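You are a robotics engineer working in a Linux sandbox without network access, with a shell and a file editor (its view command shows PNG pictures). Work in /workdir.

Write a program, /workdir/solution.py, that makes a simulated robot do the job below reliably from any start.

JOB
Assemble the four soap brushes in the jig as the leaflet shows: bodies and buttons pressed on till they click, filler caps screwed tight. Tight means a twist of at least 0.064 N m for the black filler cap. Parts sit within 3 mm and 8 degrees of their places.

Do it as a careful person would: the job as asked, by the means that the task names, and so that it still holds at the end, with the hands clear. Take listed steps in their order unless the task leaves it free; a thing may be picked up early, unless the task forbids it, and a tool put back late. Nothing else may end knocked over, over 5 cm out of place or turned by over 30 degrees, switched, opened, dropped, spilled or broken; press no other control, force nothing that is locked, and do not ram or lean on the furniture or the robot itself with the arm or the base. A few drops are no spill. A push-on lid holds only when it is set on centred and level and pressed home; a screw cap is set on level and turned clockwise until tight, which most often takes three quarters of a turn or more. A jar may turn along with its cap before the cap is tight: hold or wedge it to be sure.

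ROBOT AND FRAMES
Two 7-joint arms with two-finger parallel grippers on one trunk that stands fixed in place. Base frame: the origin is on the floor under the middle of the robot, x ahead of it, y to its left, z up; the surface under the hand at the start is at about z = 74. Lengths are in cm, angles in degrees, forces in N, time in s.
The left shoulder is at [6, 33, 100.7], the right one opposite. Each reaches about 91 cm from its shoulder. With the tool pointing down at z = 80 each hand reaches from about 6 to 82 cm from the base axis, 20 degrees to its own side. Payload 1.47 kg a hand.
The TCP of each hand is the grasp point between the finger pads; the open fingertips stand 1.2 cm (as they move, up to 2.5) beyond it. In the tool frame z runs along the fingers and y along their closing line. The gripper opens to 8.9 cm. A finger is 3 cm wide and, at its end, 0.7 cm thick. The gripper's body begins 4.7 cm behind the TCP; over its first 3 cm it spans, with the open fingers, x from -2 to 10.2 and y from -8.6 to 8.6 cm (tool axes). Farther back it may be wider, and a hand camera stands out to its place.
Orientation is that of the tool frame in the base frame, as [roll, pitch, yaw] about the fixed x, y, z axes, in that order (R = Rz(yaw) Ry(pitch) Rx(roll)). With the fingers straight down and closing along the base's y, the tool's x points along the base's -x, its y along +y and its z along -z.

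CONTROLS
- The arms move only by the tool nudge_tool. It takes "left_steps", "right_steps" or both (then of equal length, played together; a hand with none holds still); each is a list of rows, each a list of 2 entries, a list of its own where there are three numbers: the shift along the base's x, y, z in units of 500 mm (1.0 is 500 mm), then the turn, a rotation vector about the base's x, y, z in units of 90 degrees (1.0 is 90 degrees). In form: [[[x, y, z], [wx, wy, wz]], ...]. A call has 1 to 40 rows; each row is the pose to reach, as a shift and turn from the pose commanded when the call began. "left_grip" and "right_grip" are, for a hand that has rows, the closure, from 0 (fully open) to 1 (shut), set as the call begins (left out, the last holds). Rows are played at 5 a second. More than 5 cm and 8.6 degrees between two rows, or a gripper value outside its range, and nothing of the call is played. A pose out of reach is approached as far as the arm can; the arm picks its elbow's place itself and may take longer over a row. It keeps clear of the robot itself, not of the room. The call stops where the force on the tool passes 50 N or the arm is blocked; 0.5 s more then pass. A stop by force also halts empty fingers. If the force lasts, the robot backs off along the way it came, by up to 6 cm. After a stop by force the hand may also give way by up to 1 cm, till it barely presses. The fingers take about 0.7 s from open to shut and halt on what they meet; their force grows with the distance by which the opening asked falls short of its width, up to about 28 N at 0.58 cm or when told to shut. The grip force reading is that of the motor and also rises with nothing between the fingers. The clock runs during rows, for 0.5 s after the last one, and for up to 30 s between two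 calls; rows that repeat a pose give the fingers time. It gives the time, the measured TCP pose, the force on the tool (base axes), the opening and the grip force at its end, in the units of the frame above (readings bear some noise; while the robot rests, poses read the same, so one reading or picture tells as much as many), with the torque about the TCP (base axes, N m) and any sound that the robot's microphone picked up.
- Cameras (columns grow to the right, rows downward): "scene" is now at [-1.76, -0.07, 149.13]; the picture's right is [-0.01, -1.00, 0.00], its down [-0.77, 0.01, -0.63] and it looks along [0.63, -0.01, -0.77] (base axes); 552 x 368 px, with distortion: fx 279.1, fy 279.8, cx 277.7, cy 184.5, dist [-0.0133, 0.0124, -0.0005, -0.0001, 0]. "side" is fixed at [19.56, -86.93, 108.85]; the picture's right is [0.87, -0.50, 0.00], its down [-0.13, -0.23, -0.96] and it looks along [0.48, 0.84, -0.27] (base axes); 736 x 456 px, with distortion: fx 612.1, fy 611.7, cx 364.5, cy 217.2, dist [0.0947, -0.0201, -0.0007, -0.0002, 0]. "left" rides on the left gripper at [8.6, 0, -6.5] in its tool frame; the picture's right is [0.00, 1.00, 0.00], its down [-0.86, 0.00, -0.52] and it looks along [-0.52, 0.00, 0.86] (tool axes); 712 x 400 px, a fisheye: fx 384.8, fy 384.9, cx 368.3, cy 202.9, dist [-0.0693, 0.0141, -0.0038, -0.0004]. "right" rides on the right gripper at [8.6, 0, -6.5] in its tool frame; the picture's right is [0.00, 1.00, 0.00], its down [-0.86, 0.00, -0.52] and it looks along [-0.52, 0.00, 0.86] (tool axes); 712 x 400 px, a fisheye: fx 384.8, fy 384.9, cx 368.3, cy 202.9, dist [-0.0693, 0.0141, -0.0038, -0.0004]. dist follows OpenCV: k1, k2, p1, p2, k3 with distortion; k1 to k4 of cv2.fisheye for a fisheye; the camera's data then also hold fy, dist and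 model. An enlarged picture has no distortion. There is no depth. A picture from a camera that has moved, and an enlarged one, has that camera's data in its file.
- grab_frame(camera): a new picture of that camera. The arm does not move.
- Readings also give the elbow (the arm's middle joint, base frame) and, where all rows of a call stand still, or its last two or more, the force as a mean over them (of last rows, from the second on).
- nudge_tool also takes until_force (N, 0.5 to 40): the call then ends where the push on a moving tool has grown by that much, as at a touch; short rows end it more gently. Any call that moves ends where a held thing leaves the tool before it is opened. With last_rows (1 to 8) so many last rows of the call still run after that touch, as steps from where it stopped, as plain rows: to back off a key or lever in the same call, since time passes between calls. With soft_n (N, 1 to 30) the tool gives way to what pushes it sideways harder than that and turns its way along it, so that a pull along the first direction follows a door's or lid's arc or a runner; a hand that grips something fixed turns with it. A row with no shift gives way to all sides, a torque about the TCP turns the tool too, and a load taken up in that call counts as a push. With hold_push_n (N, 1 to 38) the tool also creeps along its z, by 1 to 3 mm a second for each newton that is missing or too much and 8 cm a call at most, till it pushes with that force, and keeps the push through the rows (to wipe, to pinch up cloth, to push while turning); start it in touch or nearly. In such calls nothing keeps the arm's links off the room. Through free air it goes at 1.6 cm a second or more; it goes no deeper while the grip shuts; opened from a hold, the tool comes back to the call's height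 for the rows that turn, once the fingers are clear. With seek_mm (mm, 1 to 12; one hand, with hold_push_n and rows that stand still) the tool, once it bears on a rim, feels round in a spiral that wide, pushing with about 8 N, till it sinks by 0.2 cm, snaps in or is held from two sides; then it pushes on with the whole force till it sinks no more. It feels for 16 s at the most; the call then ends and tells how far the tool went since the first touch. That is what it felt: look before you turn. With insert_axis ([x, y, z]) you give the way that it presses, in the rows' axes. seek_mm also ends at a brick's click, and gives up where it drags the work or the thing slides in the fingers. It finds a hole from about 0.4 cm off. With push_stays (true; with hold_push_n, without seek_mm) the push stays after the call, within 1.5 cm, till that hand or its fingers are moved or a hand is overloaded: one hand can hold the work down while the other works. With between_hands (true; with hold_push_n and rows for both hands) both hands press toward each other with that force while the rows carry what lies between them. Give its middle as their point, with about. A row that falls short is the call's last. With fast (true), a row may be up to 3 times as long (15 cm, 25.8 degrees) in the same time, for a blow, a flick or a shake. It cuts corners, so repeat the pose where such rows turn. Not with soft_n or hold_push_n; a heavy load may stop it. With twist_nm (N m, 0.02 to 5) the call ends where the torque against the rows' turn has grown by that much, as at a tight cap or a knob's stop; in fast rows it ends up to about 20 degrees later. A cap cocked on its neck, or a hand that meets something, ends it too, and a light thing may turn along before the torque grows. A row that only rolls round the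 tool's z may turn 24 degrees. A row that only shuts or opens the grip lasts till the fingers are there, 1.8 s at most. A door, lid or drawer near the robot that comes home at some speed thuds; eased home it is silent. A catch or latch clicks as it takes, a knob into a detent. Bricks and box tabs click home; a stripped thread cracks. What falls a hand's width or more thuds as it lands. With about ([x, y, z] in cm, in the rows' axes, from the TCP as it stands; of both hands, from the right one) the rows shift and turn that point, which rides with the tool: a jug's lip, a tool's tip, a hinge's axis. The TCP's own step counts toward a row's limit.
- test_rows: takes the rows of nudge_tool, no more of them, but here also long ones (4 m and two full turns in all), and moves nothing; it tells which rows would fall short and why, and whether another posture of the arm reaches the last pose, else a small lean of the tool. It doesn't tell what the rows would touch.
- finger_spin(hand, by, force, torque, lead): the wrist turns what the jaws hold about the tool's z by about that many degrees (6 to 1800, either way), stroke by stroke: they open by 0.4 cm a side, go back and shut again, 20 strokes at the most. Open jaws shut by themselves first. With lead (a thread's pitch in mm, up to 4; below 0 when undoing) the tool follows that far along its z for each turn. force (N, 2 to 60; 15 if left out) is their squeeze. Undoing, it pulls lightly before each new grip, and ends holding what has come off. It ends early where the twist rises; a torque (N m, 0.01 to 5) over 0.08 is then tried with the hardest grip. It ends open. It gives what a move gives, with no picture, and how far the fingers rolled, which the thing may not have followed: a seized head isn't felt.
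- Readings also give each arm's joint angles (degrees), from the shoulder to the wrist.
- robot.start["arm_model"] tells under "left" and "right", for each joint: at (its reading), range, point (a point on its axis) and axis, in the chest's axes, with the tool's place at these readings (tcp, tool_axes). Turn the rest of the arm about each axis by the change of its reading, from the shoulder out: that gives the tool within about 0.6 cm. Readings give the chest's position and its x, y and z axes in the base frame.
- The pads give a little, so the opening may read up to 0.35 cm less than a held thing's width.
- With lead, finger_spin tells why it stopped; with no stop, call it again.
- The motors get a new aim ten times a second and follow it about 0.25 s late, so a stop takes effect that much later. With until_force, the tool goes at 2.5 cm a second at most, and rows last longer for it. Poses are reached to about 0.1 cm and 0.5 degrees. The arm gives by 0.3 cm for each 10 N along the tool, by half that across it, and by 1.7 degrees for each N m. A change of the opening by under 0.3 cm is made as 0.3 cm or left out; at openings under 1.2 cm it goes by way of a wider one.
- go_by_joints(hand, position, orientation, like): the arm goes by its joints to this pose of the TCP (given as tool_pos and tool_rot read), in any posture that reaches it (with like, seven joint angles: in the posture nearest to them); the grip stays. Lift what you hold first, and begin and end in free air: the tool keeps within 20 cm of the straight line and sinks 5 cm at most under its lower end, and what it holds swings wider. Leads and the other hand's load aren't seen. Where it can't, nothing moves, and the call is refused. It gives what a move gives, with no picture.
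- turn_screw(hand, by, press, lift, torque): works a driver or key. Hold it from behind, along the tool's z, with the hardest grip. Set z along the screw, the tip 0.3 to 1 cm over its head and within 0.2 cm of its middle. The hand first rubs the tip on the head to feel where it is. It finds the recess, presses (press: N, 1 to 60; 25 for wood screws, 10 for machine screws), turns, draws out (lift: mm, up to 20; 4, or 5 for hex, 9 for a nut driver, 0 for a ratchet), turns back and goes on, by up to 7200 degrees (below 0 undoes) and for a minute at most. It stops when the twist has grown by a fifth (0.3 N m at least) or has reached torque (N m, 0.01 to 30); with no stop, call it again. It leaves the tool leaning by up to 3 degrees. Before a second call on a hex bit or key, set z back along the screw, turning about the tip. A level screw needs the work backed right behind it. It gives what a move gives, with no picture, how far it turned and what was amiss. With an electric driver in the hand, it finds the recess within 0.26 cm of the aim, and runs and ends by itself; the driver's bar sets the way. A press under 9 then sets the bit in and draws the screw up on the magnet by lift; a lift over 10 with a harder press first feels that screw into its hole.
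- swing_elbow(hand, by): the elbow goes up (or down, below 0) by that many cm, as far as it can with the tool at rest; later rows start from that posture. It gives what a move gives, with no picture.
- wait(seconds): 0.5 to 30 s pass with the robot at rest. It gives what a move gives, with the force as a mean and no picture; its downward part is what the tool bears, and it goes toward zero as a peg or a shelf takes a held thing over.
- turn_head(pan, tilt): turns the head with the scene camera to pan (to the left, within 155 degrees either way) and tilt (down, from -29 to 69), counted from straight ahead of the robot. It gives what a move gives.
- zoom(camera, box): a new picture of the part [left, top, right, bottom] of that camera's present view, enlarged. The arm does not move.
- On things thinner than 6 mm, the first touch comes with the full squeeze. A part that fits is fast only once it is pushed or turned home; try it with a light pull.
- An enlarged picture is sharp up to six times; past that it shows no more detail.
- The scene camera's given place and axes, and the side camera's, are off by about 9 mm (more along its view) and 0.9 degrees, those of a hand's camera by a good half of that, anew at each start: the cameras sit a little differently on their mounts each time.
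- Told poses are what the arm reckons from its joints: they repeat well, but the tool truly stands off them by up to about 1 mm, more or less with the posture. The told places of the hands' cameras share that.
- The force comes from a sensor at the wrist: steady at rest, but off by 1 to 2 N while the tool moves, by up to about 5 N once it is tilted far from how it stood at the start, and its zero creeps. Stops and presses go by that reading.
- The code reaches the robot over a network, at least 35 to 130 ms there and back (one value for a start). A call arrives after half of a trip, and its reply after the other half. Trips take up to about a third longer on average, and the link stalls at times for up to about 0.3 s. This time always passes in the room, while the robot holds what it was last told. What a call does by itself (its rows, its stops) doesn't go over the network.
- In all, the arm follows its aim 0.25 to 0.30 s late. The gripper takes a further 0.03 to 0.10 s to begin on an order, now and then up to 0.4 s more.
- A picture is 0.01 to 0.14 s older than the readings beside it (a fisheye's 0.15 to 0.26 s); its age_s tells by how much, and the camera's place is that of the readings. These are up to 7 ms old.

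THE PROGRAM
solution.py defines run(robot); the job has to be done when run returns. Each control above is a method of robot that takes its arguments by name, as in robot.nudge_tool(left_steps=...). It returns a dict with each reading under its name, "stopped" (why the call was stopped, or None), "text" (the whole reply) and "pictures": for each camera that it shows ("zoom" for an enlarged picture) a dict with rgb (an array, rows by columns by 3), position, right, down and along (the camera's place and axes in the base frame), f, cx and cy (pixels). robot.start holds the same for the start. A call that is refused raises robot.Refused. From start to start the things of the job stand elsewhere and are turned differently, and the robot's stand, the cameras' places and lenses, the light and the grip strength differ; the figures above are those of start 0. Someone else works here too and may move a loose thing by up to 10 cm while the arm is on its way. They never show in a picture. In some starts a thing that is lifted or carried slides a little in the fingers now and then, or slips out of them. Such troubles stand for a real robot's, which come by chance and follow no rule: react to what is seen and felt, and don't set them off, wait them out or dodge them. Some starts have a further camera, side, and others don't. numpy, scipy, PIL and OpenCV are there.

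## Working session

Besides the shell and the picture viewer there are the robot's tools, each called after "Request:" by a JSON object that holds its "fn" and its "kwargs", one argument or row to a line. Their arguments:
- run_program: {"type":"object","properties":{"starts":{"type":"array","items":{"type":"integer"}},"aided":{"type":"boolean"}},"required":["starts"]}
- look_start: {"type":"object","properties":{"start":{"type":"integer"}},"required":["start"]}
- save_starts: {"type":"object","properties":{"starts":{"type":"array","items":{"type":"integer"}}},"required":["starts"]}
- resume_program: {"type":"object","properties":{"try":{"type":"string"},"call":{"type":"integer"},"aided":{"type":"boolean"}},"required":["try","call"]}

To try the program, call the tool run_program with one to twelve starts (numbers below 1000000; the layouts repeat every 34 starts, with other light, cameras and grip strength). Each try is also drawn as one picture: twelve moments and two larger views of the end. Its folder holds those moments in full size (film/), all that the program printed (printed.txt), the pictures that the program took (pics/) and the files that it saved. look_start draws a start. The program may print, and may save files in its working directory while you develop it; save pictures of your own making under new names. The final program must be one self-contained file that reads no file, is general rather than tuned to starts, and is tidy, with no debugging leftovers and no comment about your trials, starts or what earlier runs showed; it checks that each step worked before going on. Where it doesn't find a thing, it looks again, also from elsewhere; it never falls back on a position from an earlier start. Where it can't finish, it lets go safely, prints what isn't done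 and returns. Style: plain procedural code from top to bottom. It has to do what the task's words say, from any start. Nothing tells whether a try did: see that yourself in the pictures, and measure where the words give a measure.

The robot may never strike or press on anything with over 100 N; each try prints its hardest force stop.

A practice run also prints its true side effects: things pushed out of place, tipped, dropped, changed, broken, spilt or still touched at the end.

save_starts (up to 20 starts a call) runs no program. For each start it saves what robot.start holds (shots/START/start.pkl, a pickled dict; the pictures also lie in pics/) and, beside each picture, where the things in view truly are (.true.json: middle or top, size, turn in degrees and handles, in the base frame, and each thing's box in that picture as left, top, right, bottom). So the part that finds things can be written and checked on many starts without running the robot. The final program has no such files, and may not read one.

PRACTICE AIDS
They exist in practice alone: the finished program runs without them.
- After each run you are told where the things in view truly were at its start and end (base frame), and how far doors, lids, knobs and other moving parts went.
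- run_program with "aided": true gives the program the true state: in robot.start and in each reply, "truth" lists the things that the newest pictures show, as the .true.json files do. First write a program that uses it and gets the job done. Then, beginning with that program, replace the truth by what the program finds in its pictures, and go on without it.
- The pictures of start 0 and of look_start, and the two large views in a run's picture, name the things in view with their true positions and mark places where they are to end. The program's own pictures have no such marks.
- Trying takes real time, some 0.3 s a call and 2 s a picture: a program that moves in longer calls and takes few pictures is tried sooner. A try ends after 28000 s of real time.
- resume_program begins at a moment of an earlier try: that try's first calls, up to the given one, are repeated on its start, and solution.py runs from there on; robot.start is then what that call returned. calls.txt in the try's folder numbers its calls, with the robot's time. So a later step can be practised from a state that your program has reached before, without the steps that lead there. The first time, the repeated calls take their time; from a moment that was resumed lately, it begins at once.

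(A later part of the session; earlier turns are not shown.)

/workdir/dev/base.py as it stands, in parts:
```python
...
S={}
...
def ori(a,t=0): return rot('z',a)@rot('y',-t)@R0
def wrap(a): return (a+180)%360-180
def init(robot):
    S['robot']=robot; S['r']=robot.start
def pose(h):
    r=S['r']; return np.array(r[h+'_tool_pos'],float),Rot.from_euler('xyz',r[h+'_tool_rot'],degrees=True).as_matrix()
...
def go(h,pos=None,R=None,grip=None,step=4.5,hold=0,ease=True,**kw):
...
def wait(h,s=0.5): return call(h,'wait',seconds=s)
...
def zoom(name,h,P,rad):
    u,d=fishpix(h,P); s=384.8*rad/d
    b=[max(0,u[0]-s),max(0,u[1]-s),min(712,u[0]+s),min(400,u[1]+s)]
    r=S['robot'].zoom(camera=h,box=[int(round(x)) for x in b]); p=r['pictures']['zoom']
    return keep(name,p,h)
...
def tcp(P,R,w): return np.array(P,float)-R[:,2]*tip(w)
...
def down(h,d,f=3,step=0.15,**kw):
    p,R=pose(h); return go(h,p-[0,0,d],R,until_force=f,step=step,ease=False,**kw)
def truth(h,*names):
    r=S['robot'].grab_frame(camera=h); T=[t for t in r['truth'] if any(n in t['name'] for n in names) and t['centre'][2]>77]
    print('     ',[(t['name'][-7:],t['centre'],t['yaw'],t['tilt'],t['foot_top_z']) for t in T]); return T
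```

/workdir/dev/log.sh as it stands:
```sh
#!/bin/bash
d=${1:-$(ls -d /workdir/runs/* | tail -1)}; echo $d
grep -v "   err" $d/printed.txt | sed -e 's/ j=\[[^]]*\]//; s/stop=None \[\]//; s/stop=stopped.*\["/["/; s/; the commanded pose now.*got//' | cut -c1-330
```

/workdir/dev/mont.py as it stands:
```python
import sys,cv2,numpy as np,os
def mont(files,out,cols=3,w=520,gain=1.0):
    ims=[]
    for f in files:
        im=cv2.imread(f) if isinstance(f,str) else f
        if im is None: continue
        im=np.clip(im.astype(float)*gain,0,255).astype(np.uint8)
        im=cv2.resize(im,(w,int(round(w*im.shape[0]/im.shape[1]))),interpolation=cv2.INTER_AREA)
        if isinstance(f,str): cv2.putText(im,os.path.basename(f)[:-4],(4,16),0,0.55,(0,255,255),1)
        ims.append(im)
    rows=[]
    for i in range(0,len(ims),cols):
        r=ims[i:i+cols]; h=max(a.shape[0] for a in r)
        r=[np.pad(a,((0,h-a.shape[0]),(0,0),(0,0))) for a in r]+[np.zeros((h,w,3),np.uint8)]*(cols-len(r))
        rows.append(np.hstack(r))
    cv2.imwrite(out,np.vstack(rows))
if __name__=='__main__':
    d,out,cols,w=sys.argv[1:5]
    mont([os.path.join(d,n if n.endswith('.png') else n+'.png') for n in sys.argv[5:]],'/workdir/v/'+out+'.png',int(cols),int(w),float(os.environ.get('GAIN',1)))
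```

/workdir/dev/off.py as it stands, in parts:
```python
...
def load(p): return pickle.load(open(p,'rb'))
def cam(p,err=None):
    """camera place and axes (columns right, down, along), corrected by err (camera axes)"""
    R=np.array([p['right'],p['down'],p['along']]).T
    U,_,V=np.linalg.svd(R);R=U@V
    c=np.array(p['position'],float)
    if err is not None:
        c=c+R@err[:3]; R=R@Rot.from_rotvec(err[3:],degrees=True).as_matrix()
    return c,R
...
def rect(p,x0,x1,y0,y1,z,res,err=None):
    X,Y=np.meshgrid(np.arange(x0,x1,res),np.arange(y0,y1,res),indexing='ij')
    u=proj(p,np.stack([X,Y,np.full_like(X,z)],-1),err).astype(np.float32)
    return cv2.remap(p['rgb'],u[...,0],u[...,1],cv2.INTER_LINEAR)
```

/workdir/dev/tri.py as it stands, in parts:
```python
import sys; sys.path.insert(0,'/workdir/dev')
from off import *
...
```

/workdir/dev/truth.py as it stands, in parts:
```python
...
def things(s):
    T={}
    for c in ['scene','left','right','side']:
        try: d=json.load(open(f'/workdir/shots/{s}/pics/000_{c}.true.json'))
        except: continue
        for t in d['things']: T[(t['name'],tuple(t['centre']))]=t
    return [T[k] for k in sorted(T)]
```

View /workdir/v/a.png

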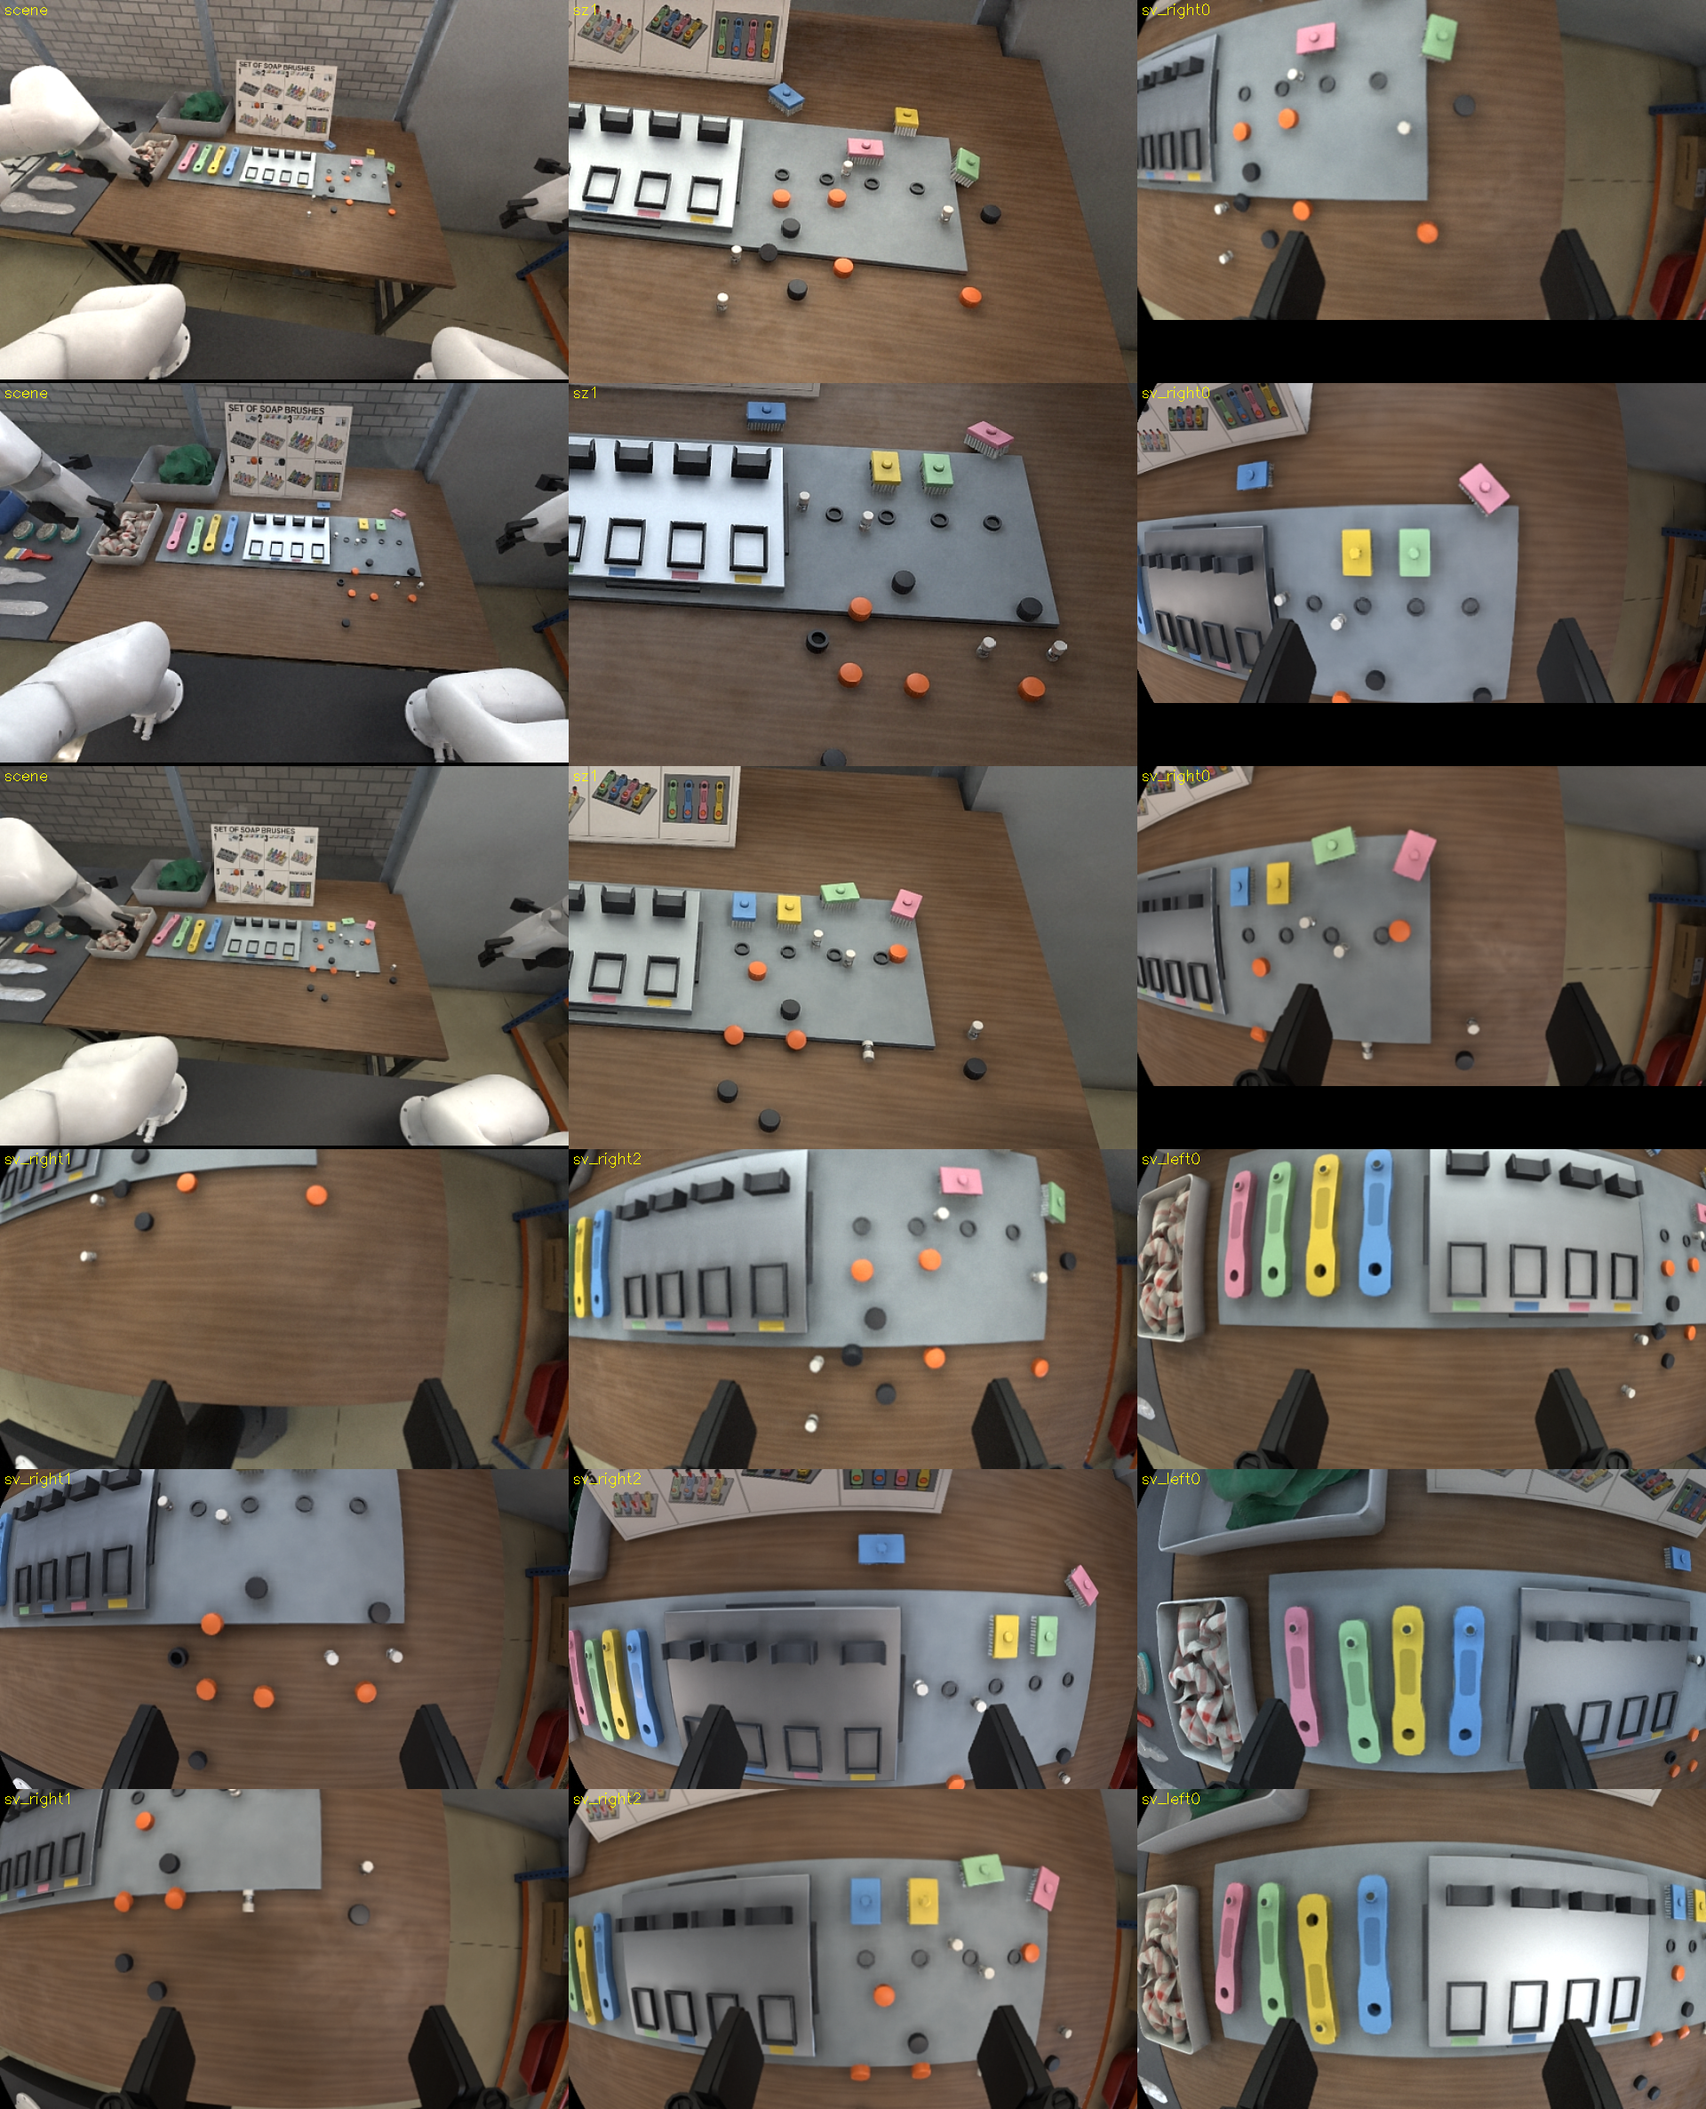

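```bash
cd /workdir; python3 - <<'EOF'
s=open('dev/base.py').read()
s=s.replace("def init(robot):","_L=[]\ndef print(*a):\n    with open('log.txt','a') as f: f.write(' '.join(str(x) for x in a)+'\\n')\ndef init(robot):")
open('dev/base.py','w').write(s)
EOF
sed -i 's/printed.txt/log.txt/' dev/log.sh
cat > dev/e7.py <<'EOF'
def rel(h,d,n=1,hold=0,**kw):
    d=np.array(d,float)
    rows=[[list(d*(k+1)/n/50),[0,0,0]] for k in range(n)]; rows+=[rows[-1]]*hold
    r=S['robot'].nudge_tool(**{h+'_steps':rows},**kw); S['r']=r; return r
def run(robot):
    init(robot); V=ori(0); up=np.array([0,0,1.]); h='right'
    Y=-10.47; X=61.2
    p=tcp([X,Y,80.3+1.7],V,1.2); go(h,p+up*3,V); aim=p+up*3
    for d,n in[((0,0,-1),2),((0,0,-.5),2),((0,0,-.5),2),((0,0,-.5),3),((0,0,2.5),2),((0,0,-1),2),((.05,0,-.5),2),((0,.05,-.5),2),((-.1,0,-.5),3),((0,0,2.5),2),((.05,0,0),1),((.05,0,0),1),((.05,0,0),1),((0,-.05,0),1),((0,-.05,0),1),((0,-.05,0),1),((-.1,.1,-1),2),((0,0,-.5),5),((0,0,-.5),5)]:
        rel(h,d,n); aim=aim+d; q,Q=pose(h); a=q-aim
        S['r']=robot.wait(seconds=0.5)
        print(d,np.round(a,2),np.round(pose(h)[0]-aim,2),S['r'][h+'_tool_rot'])
    for dx,dy in[(0,0),(0,.1),(0,-.1),(.1,0),(-.1,0),(0,.2),(0,-.2)]:
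        go(h,p+[dx,dy,1.0],V); go(h,p+[dx,dy,0.3],V)
        T=[t for t in robot.grab_frame(camera=h)['truth'] if t['centre'][2]>77]
        print('try',dx,dy,[(t['name'][-7:],t['centre'],t['tilt']) for t in T])
        down(h,1.7,2.5,0.1); wait(h)
        zoom(f'm_{dx}_{dy}',h,[X,Y,80.6],1.6)
        truth(h,'yellow','plunger')
        go(h,pose(h)[0]+up*1.5,V)
EOF
cat dev/base.py dev/e7.py > solution.py
```

```text
(no output)
```

Request:
{"fn": "resume_program", "kwargs": {
  "try": "006_start0",
  "call": 63,
  "aided": true
}}

```text
start 0: the program ran to its end; ended at 177 s after 95 calls; force stops 0; side effects: sb piston is still touched; picture: runs/010_start0/film.png
truly, at the start (base frame, cm): green bristle pad middle [73.7, -34.1, 76.2], turned -24.0 degrees; pump plunger middle [50.6, -16.6, 75.2], turned 159.0 degrees; blue bristle pad middle [78.1, -19.2, 76.2], turned 55.0 degrees; pump plunger middle [45.1, -34.1, 75.2], turned 147.0 degrees; pink bristle pad middle [77.1, -44.0, 75.8], turned -80.0 degrees; pump plunger middle [66.7, -21.4, 76.1], turned -47.0 degrees; yellow bristle pad middle [73.5, -25.8, 76.2], turned -90.0 degrees; pump plunger middle [51.1, -38.7, 75.2], turned 87.0 degrees; green brush body middle [56.2, 31.4, 76.3], turned 92.0 degrees; orange button middle [53.5, -21.0, 74.6], turned -102.0 degrees; black filler cap middle [58.0, -20.0, 75.6], turned -90.0 degrees; blue brush body middle [66.3, 18.7, 76.3], turned -90.0 degrees; orange button middle [63.7, -30.6, 75.5], turned -78.0 degrees; black filler cap middle [45.6, -24.2, 74.7], turned -16.0 degrees; pink brush body middle [66.3, 36.7, 76.3], turned -90.0 degrees; orange button middle [63.4, -22.3, 75.5], turned 5.0 degrees
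truly, at the end (base frame, cm): green bristle pad middle [73.7, -34.1, 76.2], turned -24.0 degrees; pump plunger middle [50.6, -16.6, 75.2], turned 159.0 degrees; blue bristle pad middle [78.1, -19.2, 76.2], turned 55.0 degrees; pump plunger middle [61.2, -10.8, 82.8], turned 146.0 degrees; pink bristle pad middle [77.1, -44.0, 75.8], turned -80.0 degrees; pump plunger middle [66.7, -21.4, 76.1], turned -47.0 degrees; yellow bristle pad middle [61.2, -10.4, 77.4], turned -90.0 degrees; pump plunger middle [51.1, -38.7, 75.2], turned 87.0 degrees; green brush body middle [56.2, 31.3, 76.3], turned 92.0 degrees; orange button middle [53.5, -21.0, 74.6], turned -102.0 degrees; black filler cap middle [58.0, -20.0, 75.6], turned -90.0 degrees; blue brush body middle [66.4, 18.7, 76.3], turned -90.0 degrees; orange button middle [63.7, -30.6, 75.5], turned -78.0 degrees; black filler cap middle [45.6, -24.2, 74.7], turned -16.0 degrees; pink brush body middle [66.3, 36.7, 76.3], turned -90.0 degrees; orange button middle [63.4, -22.3, 75.5], turned 5.0 degrees
```

```bash
cd /workdir; bash dev/log.sh | cut -c1-200 | sed 's/ T=.*ff=[0-9.]*//'; d=$(ls -d runs/* | tail -1); GAIN=1.2 python3 dev/mont.py $d a 4 400 m_0_0 m_0_0.1 m_0_-0.1 m_0.1_0 m_-0.1_0 m_0_0.2 m_0_-0.2
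```

```text
/workdir/runs/010_start0
t=97.3 right p=[61.26, -10.43, 87.47] r=[180.0, 0.1, 0.1] F=[0.2, 0.3, 0.0] 
(0, 0, -1) [0.02 0.05 0.  ] [0.02 0.05 0.01] [180.0, 0.0, 0.1]
(0, 0, -0.5) [ 0.03  0.06 -0.03] [ 0.04  0.06 -0.01] [180.0, 0.0, 0.1]
(0, 0, -0.5) [0.06 0.07 0.01] [0.05 0.07 0.02] [180.0, 0.0, 0.1]
(0, 0, -0.5) [ 0.08  0.05 -0.07] [ 0.08  0.06 -0.03] [180.0, 0.0, 0.1]
(0, 0, 2.5) [0.   0.04 0.  ] [ 0.01  0.04 -0.03] [180.0, 0.0, 0.1]
(0, 0, -1) [ 0.06  0.03 -0.02] [0.05 0.05 0.01] [180.0, 0.0, 0.1]
(0.05, 0, -0.5) [0.07 0.02 0.01] [0.07 0.03 0.01] [180.0, 0.0, 0.1]
(0, 0.05, -0.5) [ 0.1  -0.02 -0.02] [ 0.1  -0.01  0.  ] [180.0, 0.0, 0.1]
(-0.1, 0, -0.5) [0.02 0.05 0.  ] [0.03 0.06 0.02] [180.0, 0.0, 0.1]
(0, 0, 2.5) [ 0.04  0.05 -0.02] [ 0.05  0.05 -0.04] [180.0, 0.0, 0.1]
(0.05, 0, 0) [ 0.12  0.04 -0.03] [ 0.1   0.05 -0.02] [180.0, 0.0, 0.1]
(0.05, 0, 0) [ 0.05  0.05 -0.03] [ 0.05  0.05 -0.03] [180.0, 0.0, 0.1]
(0.05, 0, 0) [ 0.09  0.06 -0.02] [ 0.08  0.06 -0.02] [180.0, 0.0, 0.1]
(0, -0.05, 0) [ 0.08  0.   -0.05] [ 0.08  0.   -0.05] [180.0, 0.0, 0.1]
(0, -0.05, 0) [ 0.08  0.05 -0.05] [ 0.08  0.05 -0.05] [180.0, 0.0, 0.1]
(0, -0.05, 0) [ 0.08  0.02 -0.04] [ 0.09  0.01 -0.03] [180.0, 0.0, 0.1]
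(-0.1, 0.1, -1) [ 0.06  0.07 -0.02] [0.08 0.06 0.03] [180.0, 0.0, 0.1]
(0, 0, -0.5) [0.08 0.07 0.  ] [0.09 0.08 0.02] [180.0, 0.0, 0.1]
(0, 0, -0.5) [ 0.12  0.06 -0.03] [0.12 0.06 0.  ] [180.0, 0.0, 0.1]
t=136.8 right p=[61.15, -10.52, 85.53] r=[180.0, 0.0, 0.1] F=[0.3, -0.1, 0.6] 
t=137.6 right p=[61.17, -10.41, 84.78] r=[180.0, 0.0, 0.1] F=[0.2, 0.3, 0.6] 
try 0 0 [('plunger', [61.1, -10.4, 81.7], 2), ('tle pad', [61.2, -10.5, 77.4], 0)]
t=139.8 right p=[61.18, -10.39, 84.26] r=[180.0, 0.0, 0.1] F=[0.5, 0.1, 1.2] ["stopped in row 8 (right hand): the force on the tool changed by as much as was asked"
t=140.9 right p=[61.18, -10.39, 84.26] r=[180.0, 0.0, 0.1] F=[0.4, 0.3, 1.1] 
      [('plunger', [61.2, -10.4, 81.2], 147.0, 2, [80.0, 82.4]), ('tle pad', [61.2, -10.5, 77.4], -90.0, 0, [76.1, 78.7])]
t=141.8 right p=[61.15, -10.45, 85.76] r=[-180.0, 0.1, -0.4] F=[0.4, 0.2, 0.4] 
t=142.6 right p=[61.22, -10.33, 85.44] r=[-180.0, 0.1, 0.1] F=[0.5, 0.1, 0.7] 
t=143.3 right p=[61.29, -10.41, 84.94] r=[-180.0, 0.0, 0.1] F=[0.4, 0.3, 0.6] 
try 0 0.1 [('plunger', [61.2, -10.4, 81.9], 2), ('tle pad', [61.2, -10.5, 77.4], 0)]
t=146.0 right p=[61.23, -10.4, 84.23] r=[-180.0, 0.1, 0.1] F=[0.6, 0.1, 0.6] ["stopped in row 10 (right hand): the force on the tool changed by as much as was asked"
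t=147.0 right p=[61.23, -10.4, 84.23] r=[-180.0, 0.1, 0.1] F=[0.3, 0.2, 0.5] 
      [('plunger', [61.2, -10.4, 81.2], 147.0, 2, [80.0, 82.4]), ('tle pad', [61.2, -10.5, 77.4], -90.0, 0, [76.1, 78.7])]
t=147.9 right p=[61.17, -10.42, 85.69] r=[179.9, 0.1, 0.1] F=[0.3, 0.0, 0.3] 
t=148.6 right p=[61.24, -10.58, 85.55] r=[-180.0, 0.0, 0.1] F=[0.4, 0.3, 0.7] 
t=149.4 right p=[61.19, -10.53, 84.87] r=[180.0, -0.4, -0.4] F=[0.4, 0.1, 0.5] 
try 0 -0.1 [('plunger', [61.2, -10.6, 81.8], 2), ('tle pad', [61.2, -10.5, 77.4], 0)]
t=151.9 right p=[61.23, -10.54, 84.22] r=[180.0, -0.4, -0.4] F=[0.4, 0.1, 0.7] ["stopped in row 10 (right hand): the force on the tool changed by as much as was a
t=153.0 right p=[61.23, -10.54, 84.22] r=[180.0, -0.4, -0.4] F=[0.1, 0.0, 0.5] 
      [('plunger', [61.2, -10.6, 81.2], 146.0, 2, [80.0, 82.4]), ('tle pad', [61.2, -10.5, 77.4], -90.0, 0, [76.1, 78.7])]
t=153.8 right p=[61.22, -10.53, 85.7] r=[179.9, 0.2, 0.1] F=[0.2, 0.2, 0.2] 
t=154.6 right p=[61.25, -10.44, 85.54] r=[-180.0, 0.1, 0.1] F=[0.5, 0.0, 0.7] 
t=155.4 right p=[61.33, -10.51, 84.96] r=[-180.0, 0.0, 0.1] F=[0.5, 0.2, 0.8] 
try 0.1 0 [('plunger', [61.3, -10.5, 81.9], 1), ('tle pad', [61.2, -10.4, 77.4], 0)]
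t=157.9 right p=[61.32, -10.52, 84.27] r=[-180.0, 0.1, 0.1] F=[0.7, 0.2, 1.1] ["stopped in row 9 (right hand): the force on the tool changed by as much as was asked
t=158.9 right p=[61.31, -10.52, 84.27] r=[-180.0, 0.1, 0.1] F=[0.4, 0.3, 0.7] 
      [('plunger', [61.3, -10.5, 81.2], 147.0, 1, [80.0, 82.4]), ('tle pad', [61.2, -10.4, 77.4], -90.0, 0, [76.1, 78.7])]
t=159.8 right p=[61.3, -10.5, 85.74] r=[-180.0, 0.0, 0.1] F=[0.5, -0.2, 1.0] 
t=160.8 right p=[61.12, -10.46, 85.59] r=[-179.9, -0.1, -0.3] F=[0.6, 0.1, 0.8] 
t=161.5 right p=[61.13, -10.47, 84.82] r=[-179.9, -0.1, 0.1] F=[0.6, -0.1, 1.0] 
try -0.1 0 [('plunger', [61.1, -10.5, 81.8], 2), ('tle pad', [61.2, -10.4, 77.4], 0)]
t=163.9 right p=[61.11, -10.46, 84.21] r=[-179.9, -0.1, 0.1] F=[0.5, 0.3, 1.0] ["stopped in row 9 (right hand): the force on the tool changed by as much as was aske
t=165.0 right p=[61.1, -10.46, 84.21] r=[-179.9, -0.1, 0.1] F=[0.2, 0.3, 0.6] 
      [('plunger', [61.1, -10.5, 81.2], 147.0, 1, [80.0, 82.4]), ('tle pad', [61.2, -10.4, 77.4], -90.0, 0, [76.1, 78.7])]
t=165.9 right p=[61.1, -10.5, 85.65] r=[180.0, -0.1, 0.1] F=[0.6, 0.3, 0.4] 
t=166.6 right p=[61.28, -10.24, 85.68] r=[-179.9, -0.1, 0.1] F=[0.4, 0.6, 0.7] 
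t=167.4 right p=[61.15, -10.23, 84.81] r=[-179.9, 0.0, -0.1] F=[0.6, -0.1, 0.6] 
try 0 0.2 [('plunger', [61.2, -10.3, 81.7], 1), ('tle pad', [61.2, -10.4, 77.4], 0)]
t=169.6 right p=[61.18, -10.27, 84.28] r=[-180.0, 0.1, -0.4] F=[0.7, 0.2, 1.3] ["stopped in row 8 (right hand): the force on the tool changed by as much as was ask
t=170.7 right p=[61.18, -10.27, 84.28] r=[-180.0, 0.1, -0.4] F=[0.4, 0.1, 1.1] 
      [('plunger', [61.1, -10.3, 81.2], 146.0, 1, [80.0, 82.4]), ('tle pad', [61.2, -10.4, 77.4], -90.0, 0, [76.1, 78.7])]
t=171.7 right p=[61.13, -10.31, 85.78] r=[180.0, 0.1, 0.1] F=[0.5, 0.3, 0.6] 
t=172.5 right p=[61.19, -10.63, 85.54] r=[180.0, 0.1, 0.1] F=[0.6, 0.1, 0.7] 
t=173.4 right p=[61.17, -10.64, 84.75] r=[179.9, -0.2, 0.2] F=[0.4, 0.2, 0.7] 
try 0 -0.2 [('plunger', [61.2, -10.7, 81.6], 0), ('tle pad', [61.2, -10.4, 77.4], 0)]
t=174.8 right p=[61.24, -10.66, 84.6] r=[179.9, -0.3, 0.2] F=[0.6, 0.1, 1.5] ["stopped in row 4 (right hand): the force on the tool changed by as much as was asked"
t=175.8 right p=[61.23, -10.66, 84.6] r=[179.9, -0.3, 0.2] F=[0.5, 0.2, 1.7] 
      [('plunger', [61.2, -10.7, 81.4], 146.0, 0, [80.2, 82.6]), ('tle pad', [61.2, -10.4, 77.4], -90.0, 0, [76.1, 78.7])]
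t=176.7 right p=[61.2, -10.71, 86.04] r=[179.9, 0.3, -0.4] F=[0.3, 0.3, 0.4] 
```

View /workdir/v/a.png

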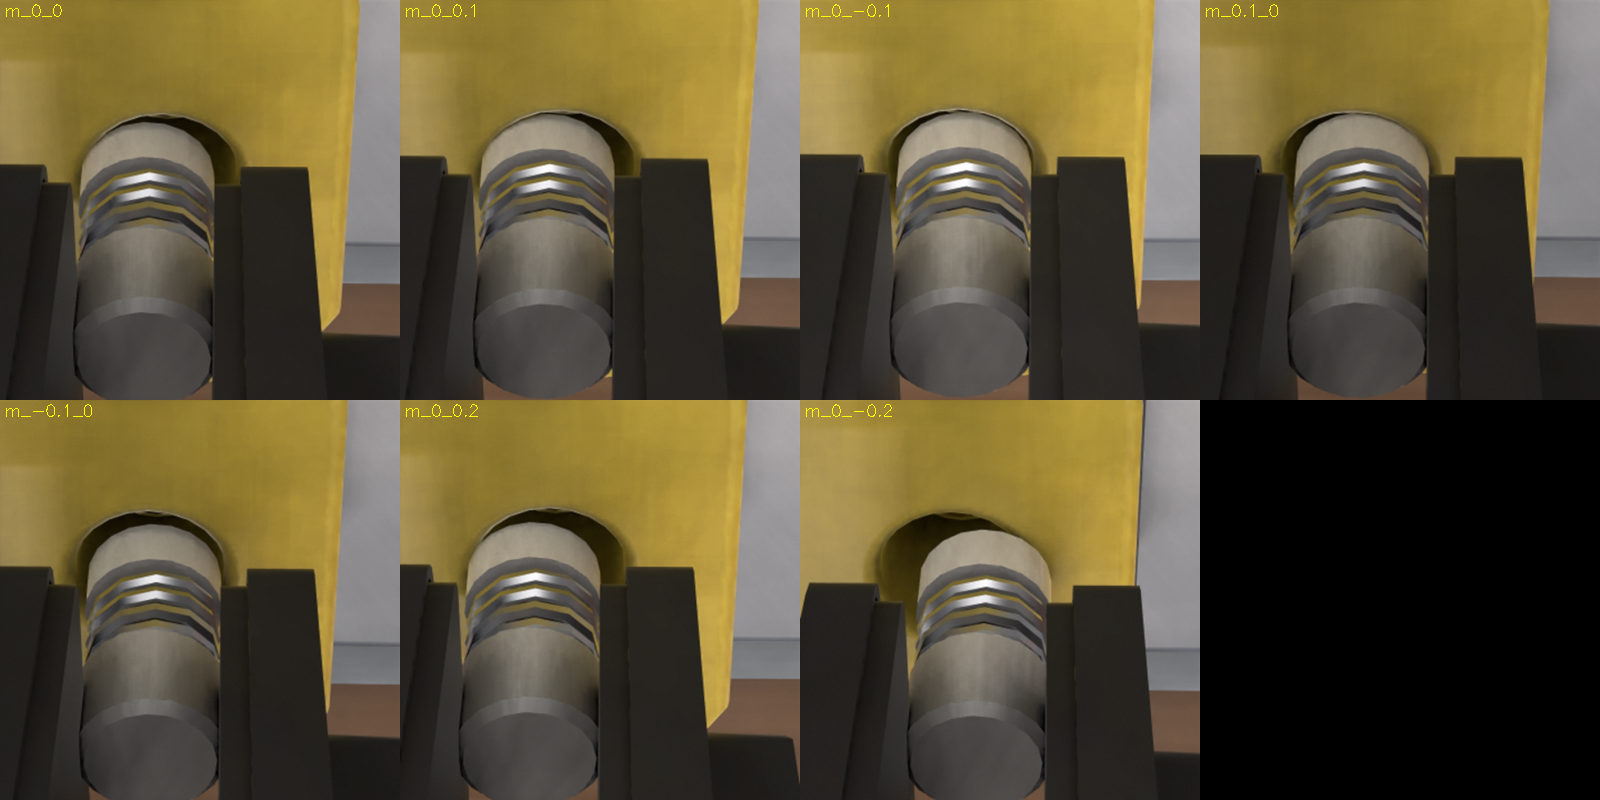

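```bash
cd /workdir; cat > /tmp/o.py <<'EOF'
import sys; sys.path.insert(0,'/workdir/dev')
from off import *; from mont import mont; from truth import things
import glob
ims=[]
def rect2(p,x0,x1,y0,y1,z,res):
    return rect(p,x0,x1,y0,y1,z,res)[::-1,::-1,::-1].copy()
for s in (1,2,3,4,8,18):
    b=[t for t in things(s) if t['name']=='blue brush body'][0]['centre']; dx,dy=b[0]-66.3,b[1]-18.7
    p=load(f'/workdir/runs/009_start{s}/scene.pkl'); 
    im=rect2(p,10+dx,105+dx,-70+dy,70+dy,74,0.16)
    for x in range(10,105,10): cv2.line(im,(0,int((105-x)/.16)),(20,int((105-x)/.16)),(0,255,255)); cv2.putText(im,str(x),(22,int((105-x)/.16)+4),0,.4,(0,255,255))
    for y in range(-60,70,10): cv2.line(im,(int((70-y)/.16),0),(int((70-y)/.16),20),(0,255,255)); cv2.putText(im,str(y),(int((70-y)/.16)-8,32),0,.4,(0,255,255))
    ims.append(im); print(s,dx,dy,p.keys())
mont(ims,'/workdir/v/a.png',2,875,1.2)
EOF
python3 /tmp/o.py; ls runs/006_start0/film | head -20; python3 - <<'EOF'
import sys; sys.path.insert(0,'/workdir/dev')
from mont import mont
mont(['/workdir/runs/005_start0/'+n+'.png' for n in ('fing_l0','fing_l1.2','fing_l3.2')]+['/workdir/start0/pics/000_side.png','/workdir/runs/006_start0/body_fish.png','/workdir/runs/010_start0/film.png'],'/workdir/v/b.png',3,600,1.6)
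EOF
```

```text
1 0.0 -5.0 dict_keys(['position', 'right', 'down', 'along', 'f', 'cx', 'cy', 'fy', 'dist', 'model', 'age_s', 'rgb'])
2 0.0 0.0 dict_keys(['position', 'right', 'down', 'along', 'f', 'cx', 'cy', 'fy', 'dist', 'model', 'age_s', 'rgb'])
3 5.0 15.000000000000004 dict_keys(['position', 'right', 'down', 'along', 'f', 'cx', 'cy', 'fy', 'dist', 'model', 'age_s', 'rgb'])
4 -5.0 15.000000000000004 dict_keys(['position', 'right', 'down', 'along', 'f', 'cx', 'cy', 'fy', 'dist', 'model', 'age_s', 'rgb'])
8 -10.0 5.0 dict_keys(['position', 'right', 'down', 'along', 'f', 'cx', 'cy', 'fy', 'dist', 'model', 'age_s', 'rgb'])
18 -5.0 15.000000000000004 dict_keys(['position', 'right', 'down', 'along', 'f', 'cx', 'cy', 'fy', 'dist', 'model', 'age_s', 'rgb'])
00_0s.png
01_17s.png
02_36s.png
03_48s.png
04_65s.png
05_78s.png
06_95s.png
07_107s.png
08_128s.png
09_145s.png
10_181s.png
11_192s.png
```

View /workdir/v/a.png

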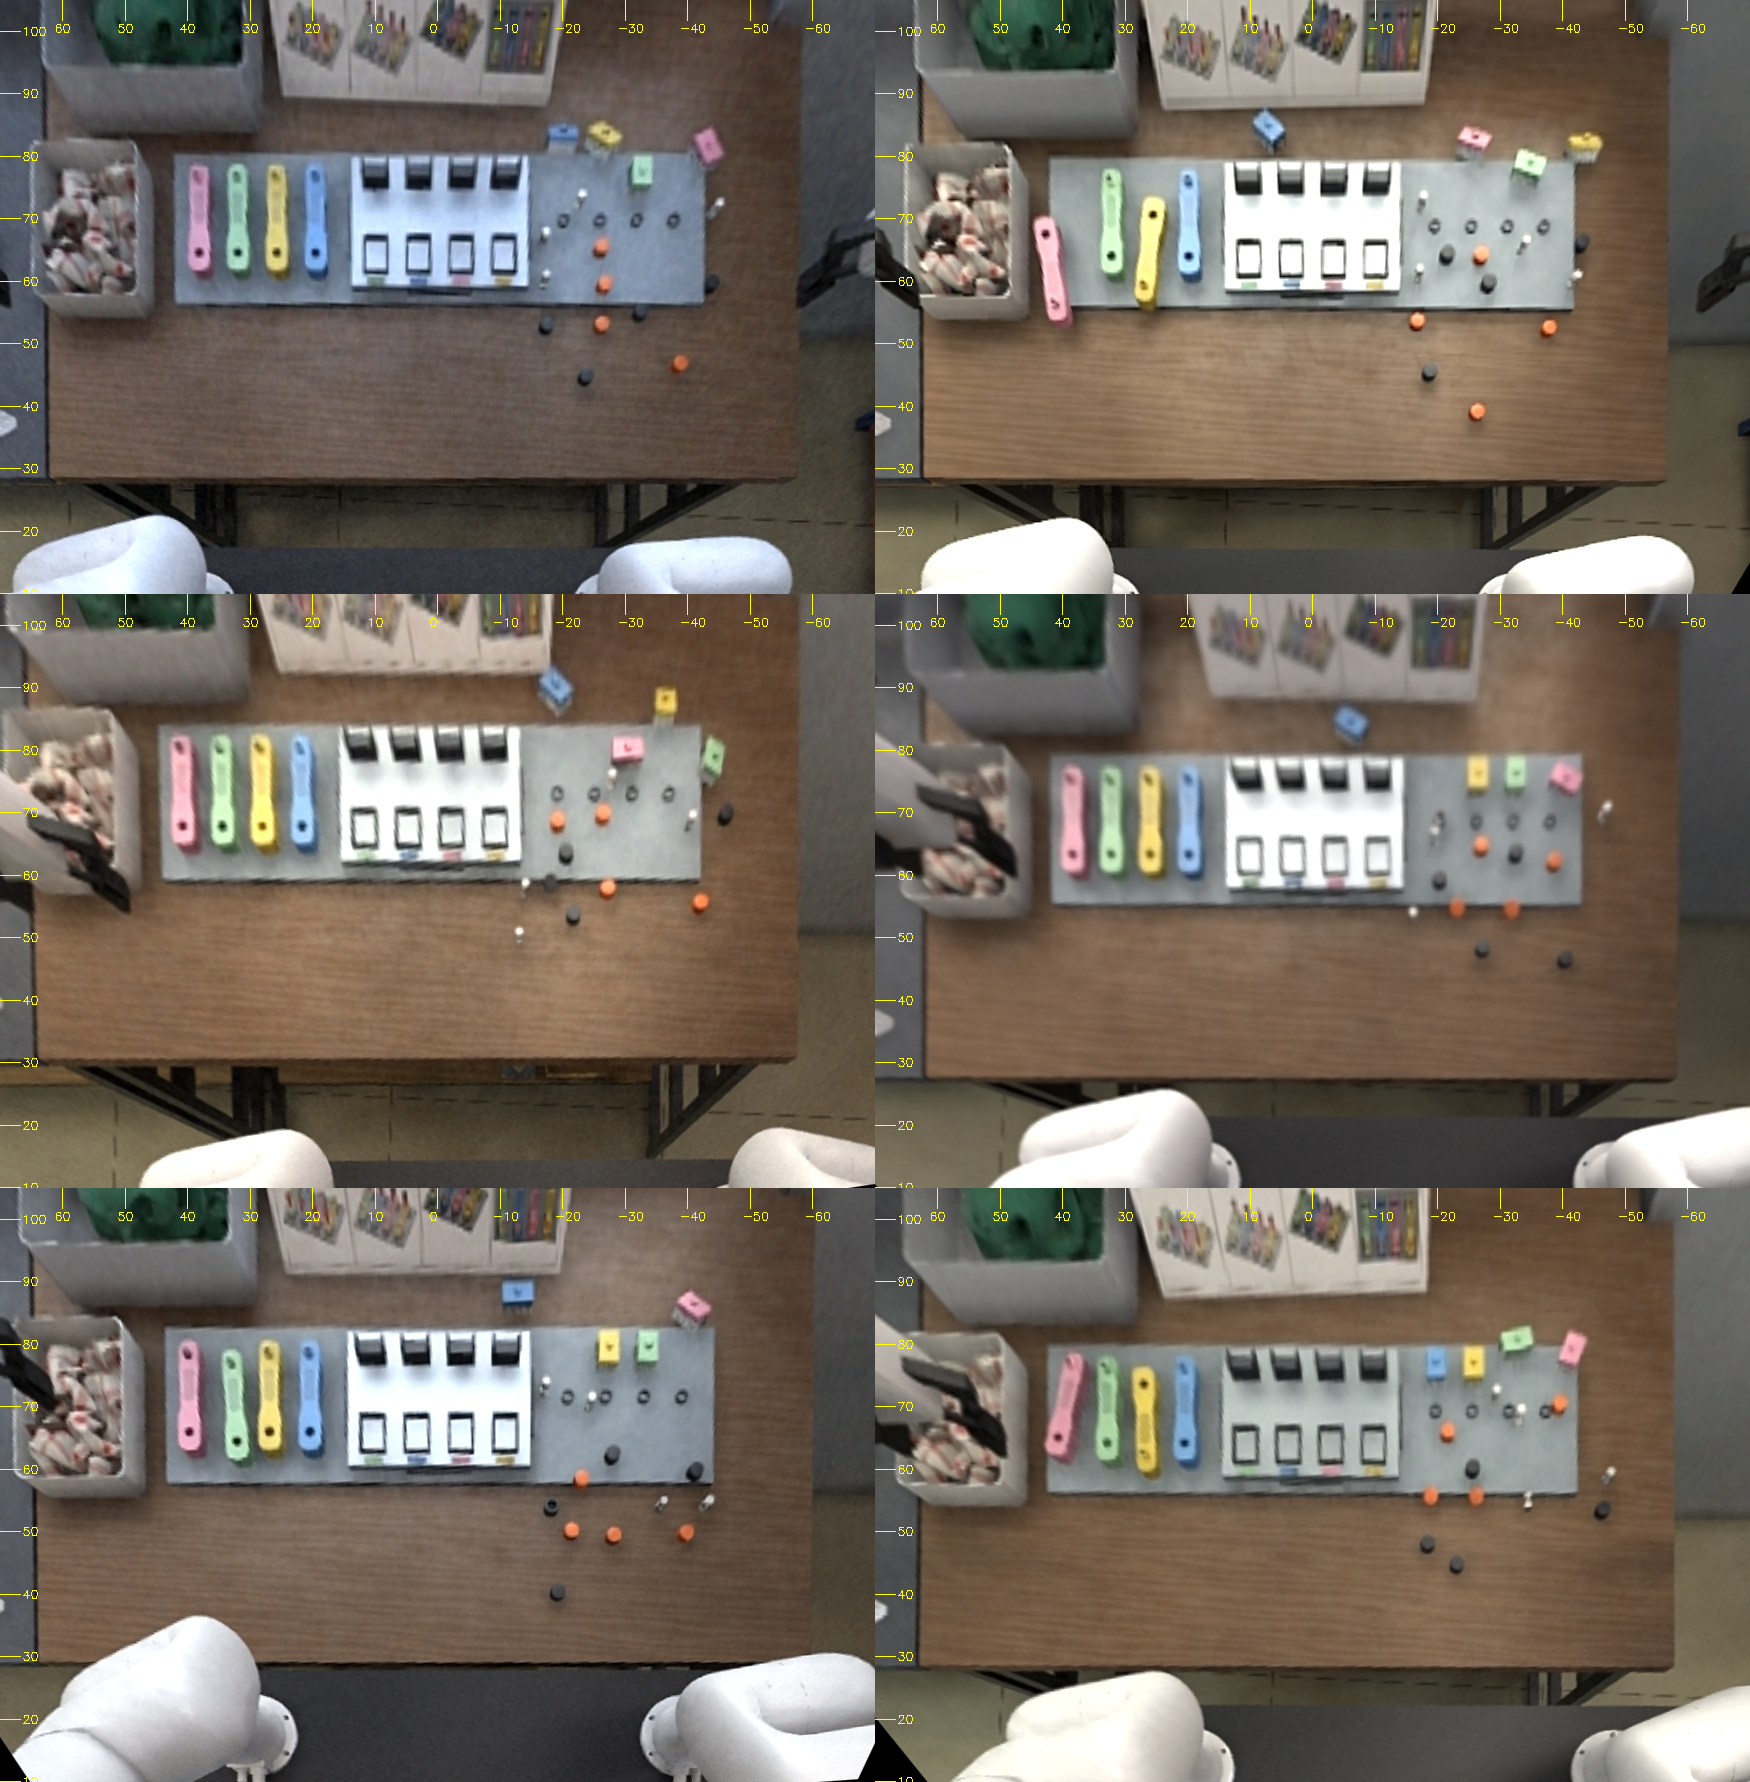

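View /workdir/v/b.png

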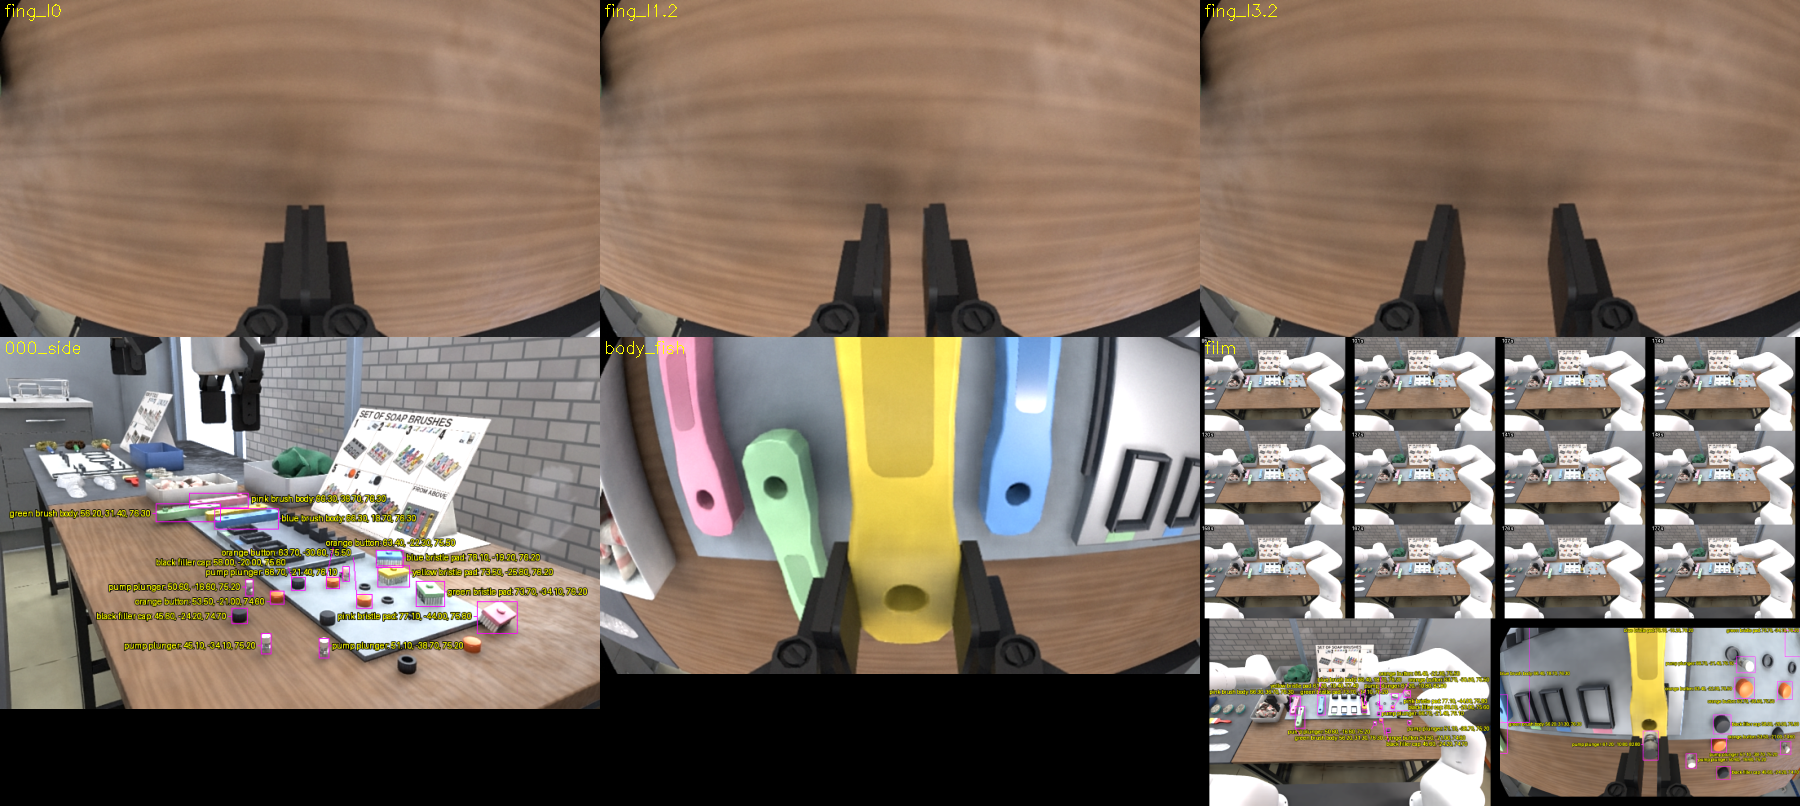

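```bash
cd /workdir; python3 - <<'EOF'
import sys; sys.path.insert(0,'/workdir/dev')
from off import *
for n in ('runs/006_start0/pl_over','runs/006_start0/body_fish','runs/009_start3/sz1','runs/009_start3/scene'):
    p=load(n+'.pkl'); print(n,p['rgb'].shape,{k:(np.round(v,4).tolist() if k not in('model','tool') else v if k=='model' else '') for k,v in p.items() if k!='rgb'})
    if 'tool' in p:
        c,R=cam(p); t,Q=p['tool']; print(np.round(Q.T@(c-t),3),np.round(Q.T@R,4).T.tolist())
EOF
python3 dev/cal1.py 2>&1 | grep -A1 rms | tail -5; tail -3 runs/010_start0/calls.txt
```

```text
runs/006_start0/pl_over (712, 712, 3) {'position': [69.52, -10.42, 92.07], 'right': [-0.0057, -1.0, -0.0001], 'down': [-0.8562, 0.0049, 0.5167], 'along': [-0.5166, 0.003, -0.8563], 'f': 1430.6, 'cx': 355.2, 'cy': 88.1, 'age_s': 0.24, 'tool': '', 'width': 1.19}
[ 8.622  0.03  -6.455] [[0.0013, 1.0, 0.0001], [-0.8553, 0.0011, -0.5181], [-0.5181, 0.0006, 0.8553]]
runs/006_start0/body_fish (400, 712, 3) {'position': [69.63, 24.53, 91.23], 'right': [-0.0024, -1.0, 0.0037], 'down': [-0.856, 0.0039, 0.5168], 'along': [-0.5169, -0.002, -0.856], 'f': 384.8, 'cx': 368.3, 'cy': 202.9, 'fy': 384.9, 'dist': [-0.0693, 0.0141, -0.0038, -0.0004], 'model': 'fisheye', 'age_s': 0.214, 'tool': '', 'width': 3.43}
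[ 8.711  0.032 -6.355] [[0.0011, 1.0, -0.0002], [-0.8552, 0.0009, -0.5184], [-0.5184, 0.0008, 0.8552]]
runs/009_start3/sz1 (372, 552, 3) {'position': [-1.59, 1.29, 149.49], 'right': [0.1478, -0.989, 0.0], 'down': [-0.7382, -0.1103, -0.6655], 'along': [0.6582, 0.0984, -0.7464], 'f': 773.6, 'cx': 82.9, 'cy': 224.7, 'age_s': 0.031}
runs/009_start3/scene (368, 552, 3) {'position': [-1.59, 1.29, 149.49], 'right': [0.1478, -0.989, 0.0], 'down': [-0.7382, -0.1103, -0.6655], 'along': [0.6582, 0.0984, -0.7464], 'f': 258.7, 'cx': 277.7, 'cy': 184.5, 'fy': 259.4, 'dist': [-0.0133, 0.0124, -0.0005, -0.0001, 0.0], 'model': 'radial', 'age_s': 0.048}
  5.7251e+01 -4.1400e-01  7.6181e+01  1.0000e-03  6.5830e+00] rms 0.37914068590876754
[0.057 0.049 0.217 0.106 0.127 0.245 0.008 0.007 0.029 0.005 0.058]
--
  5.7251e+01 -4.1300e-01  7.6183e+01  1.0000e-03  6.5850e+00] rms 0.38112764110613084
[0.057 0.049 0.217 0.105 0.128 0.245 0.008 0.007 0.029 0.005 0.058]
156 175.8 s zoom
157 175.9 s grab_frame
158 176.7 s nudge_tool
```

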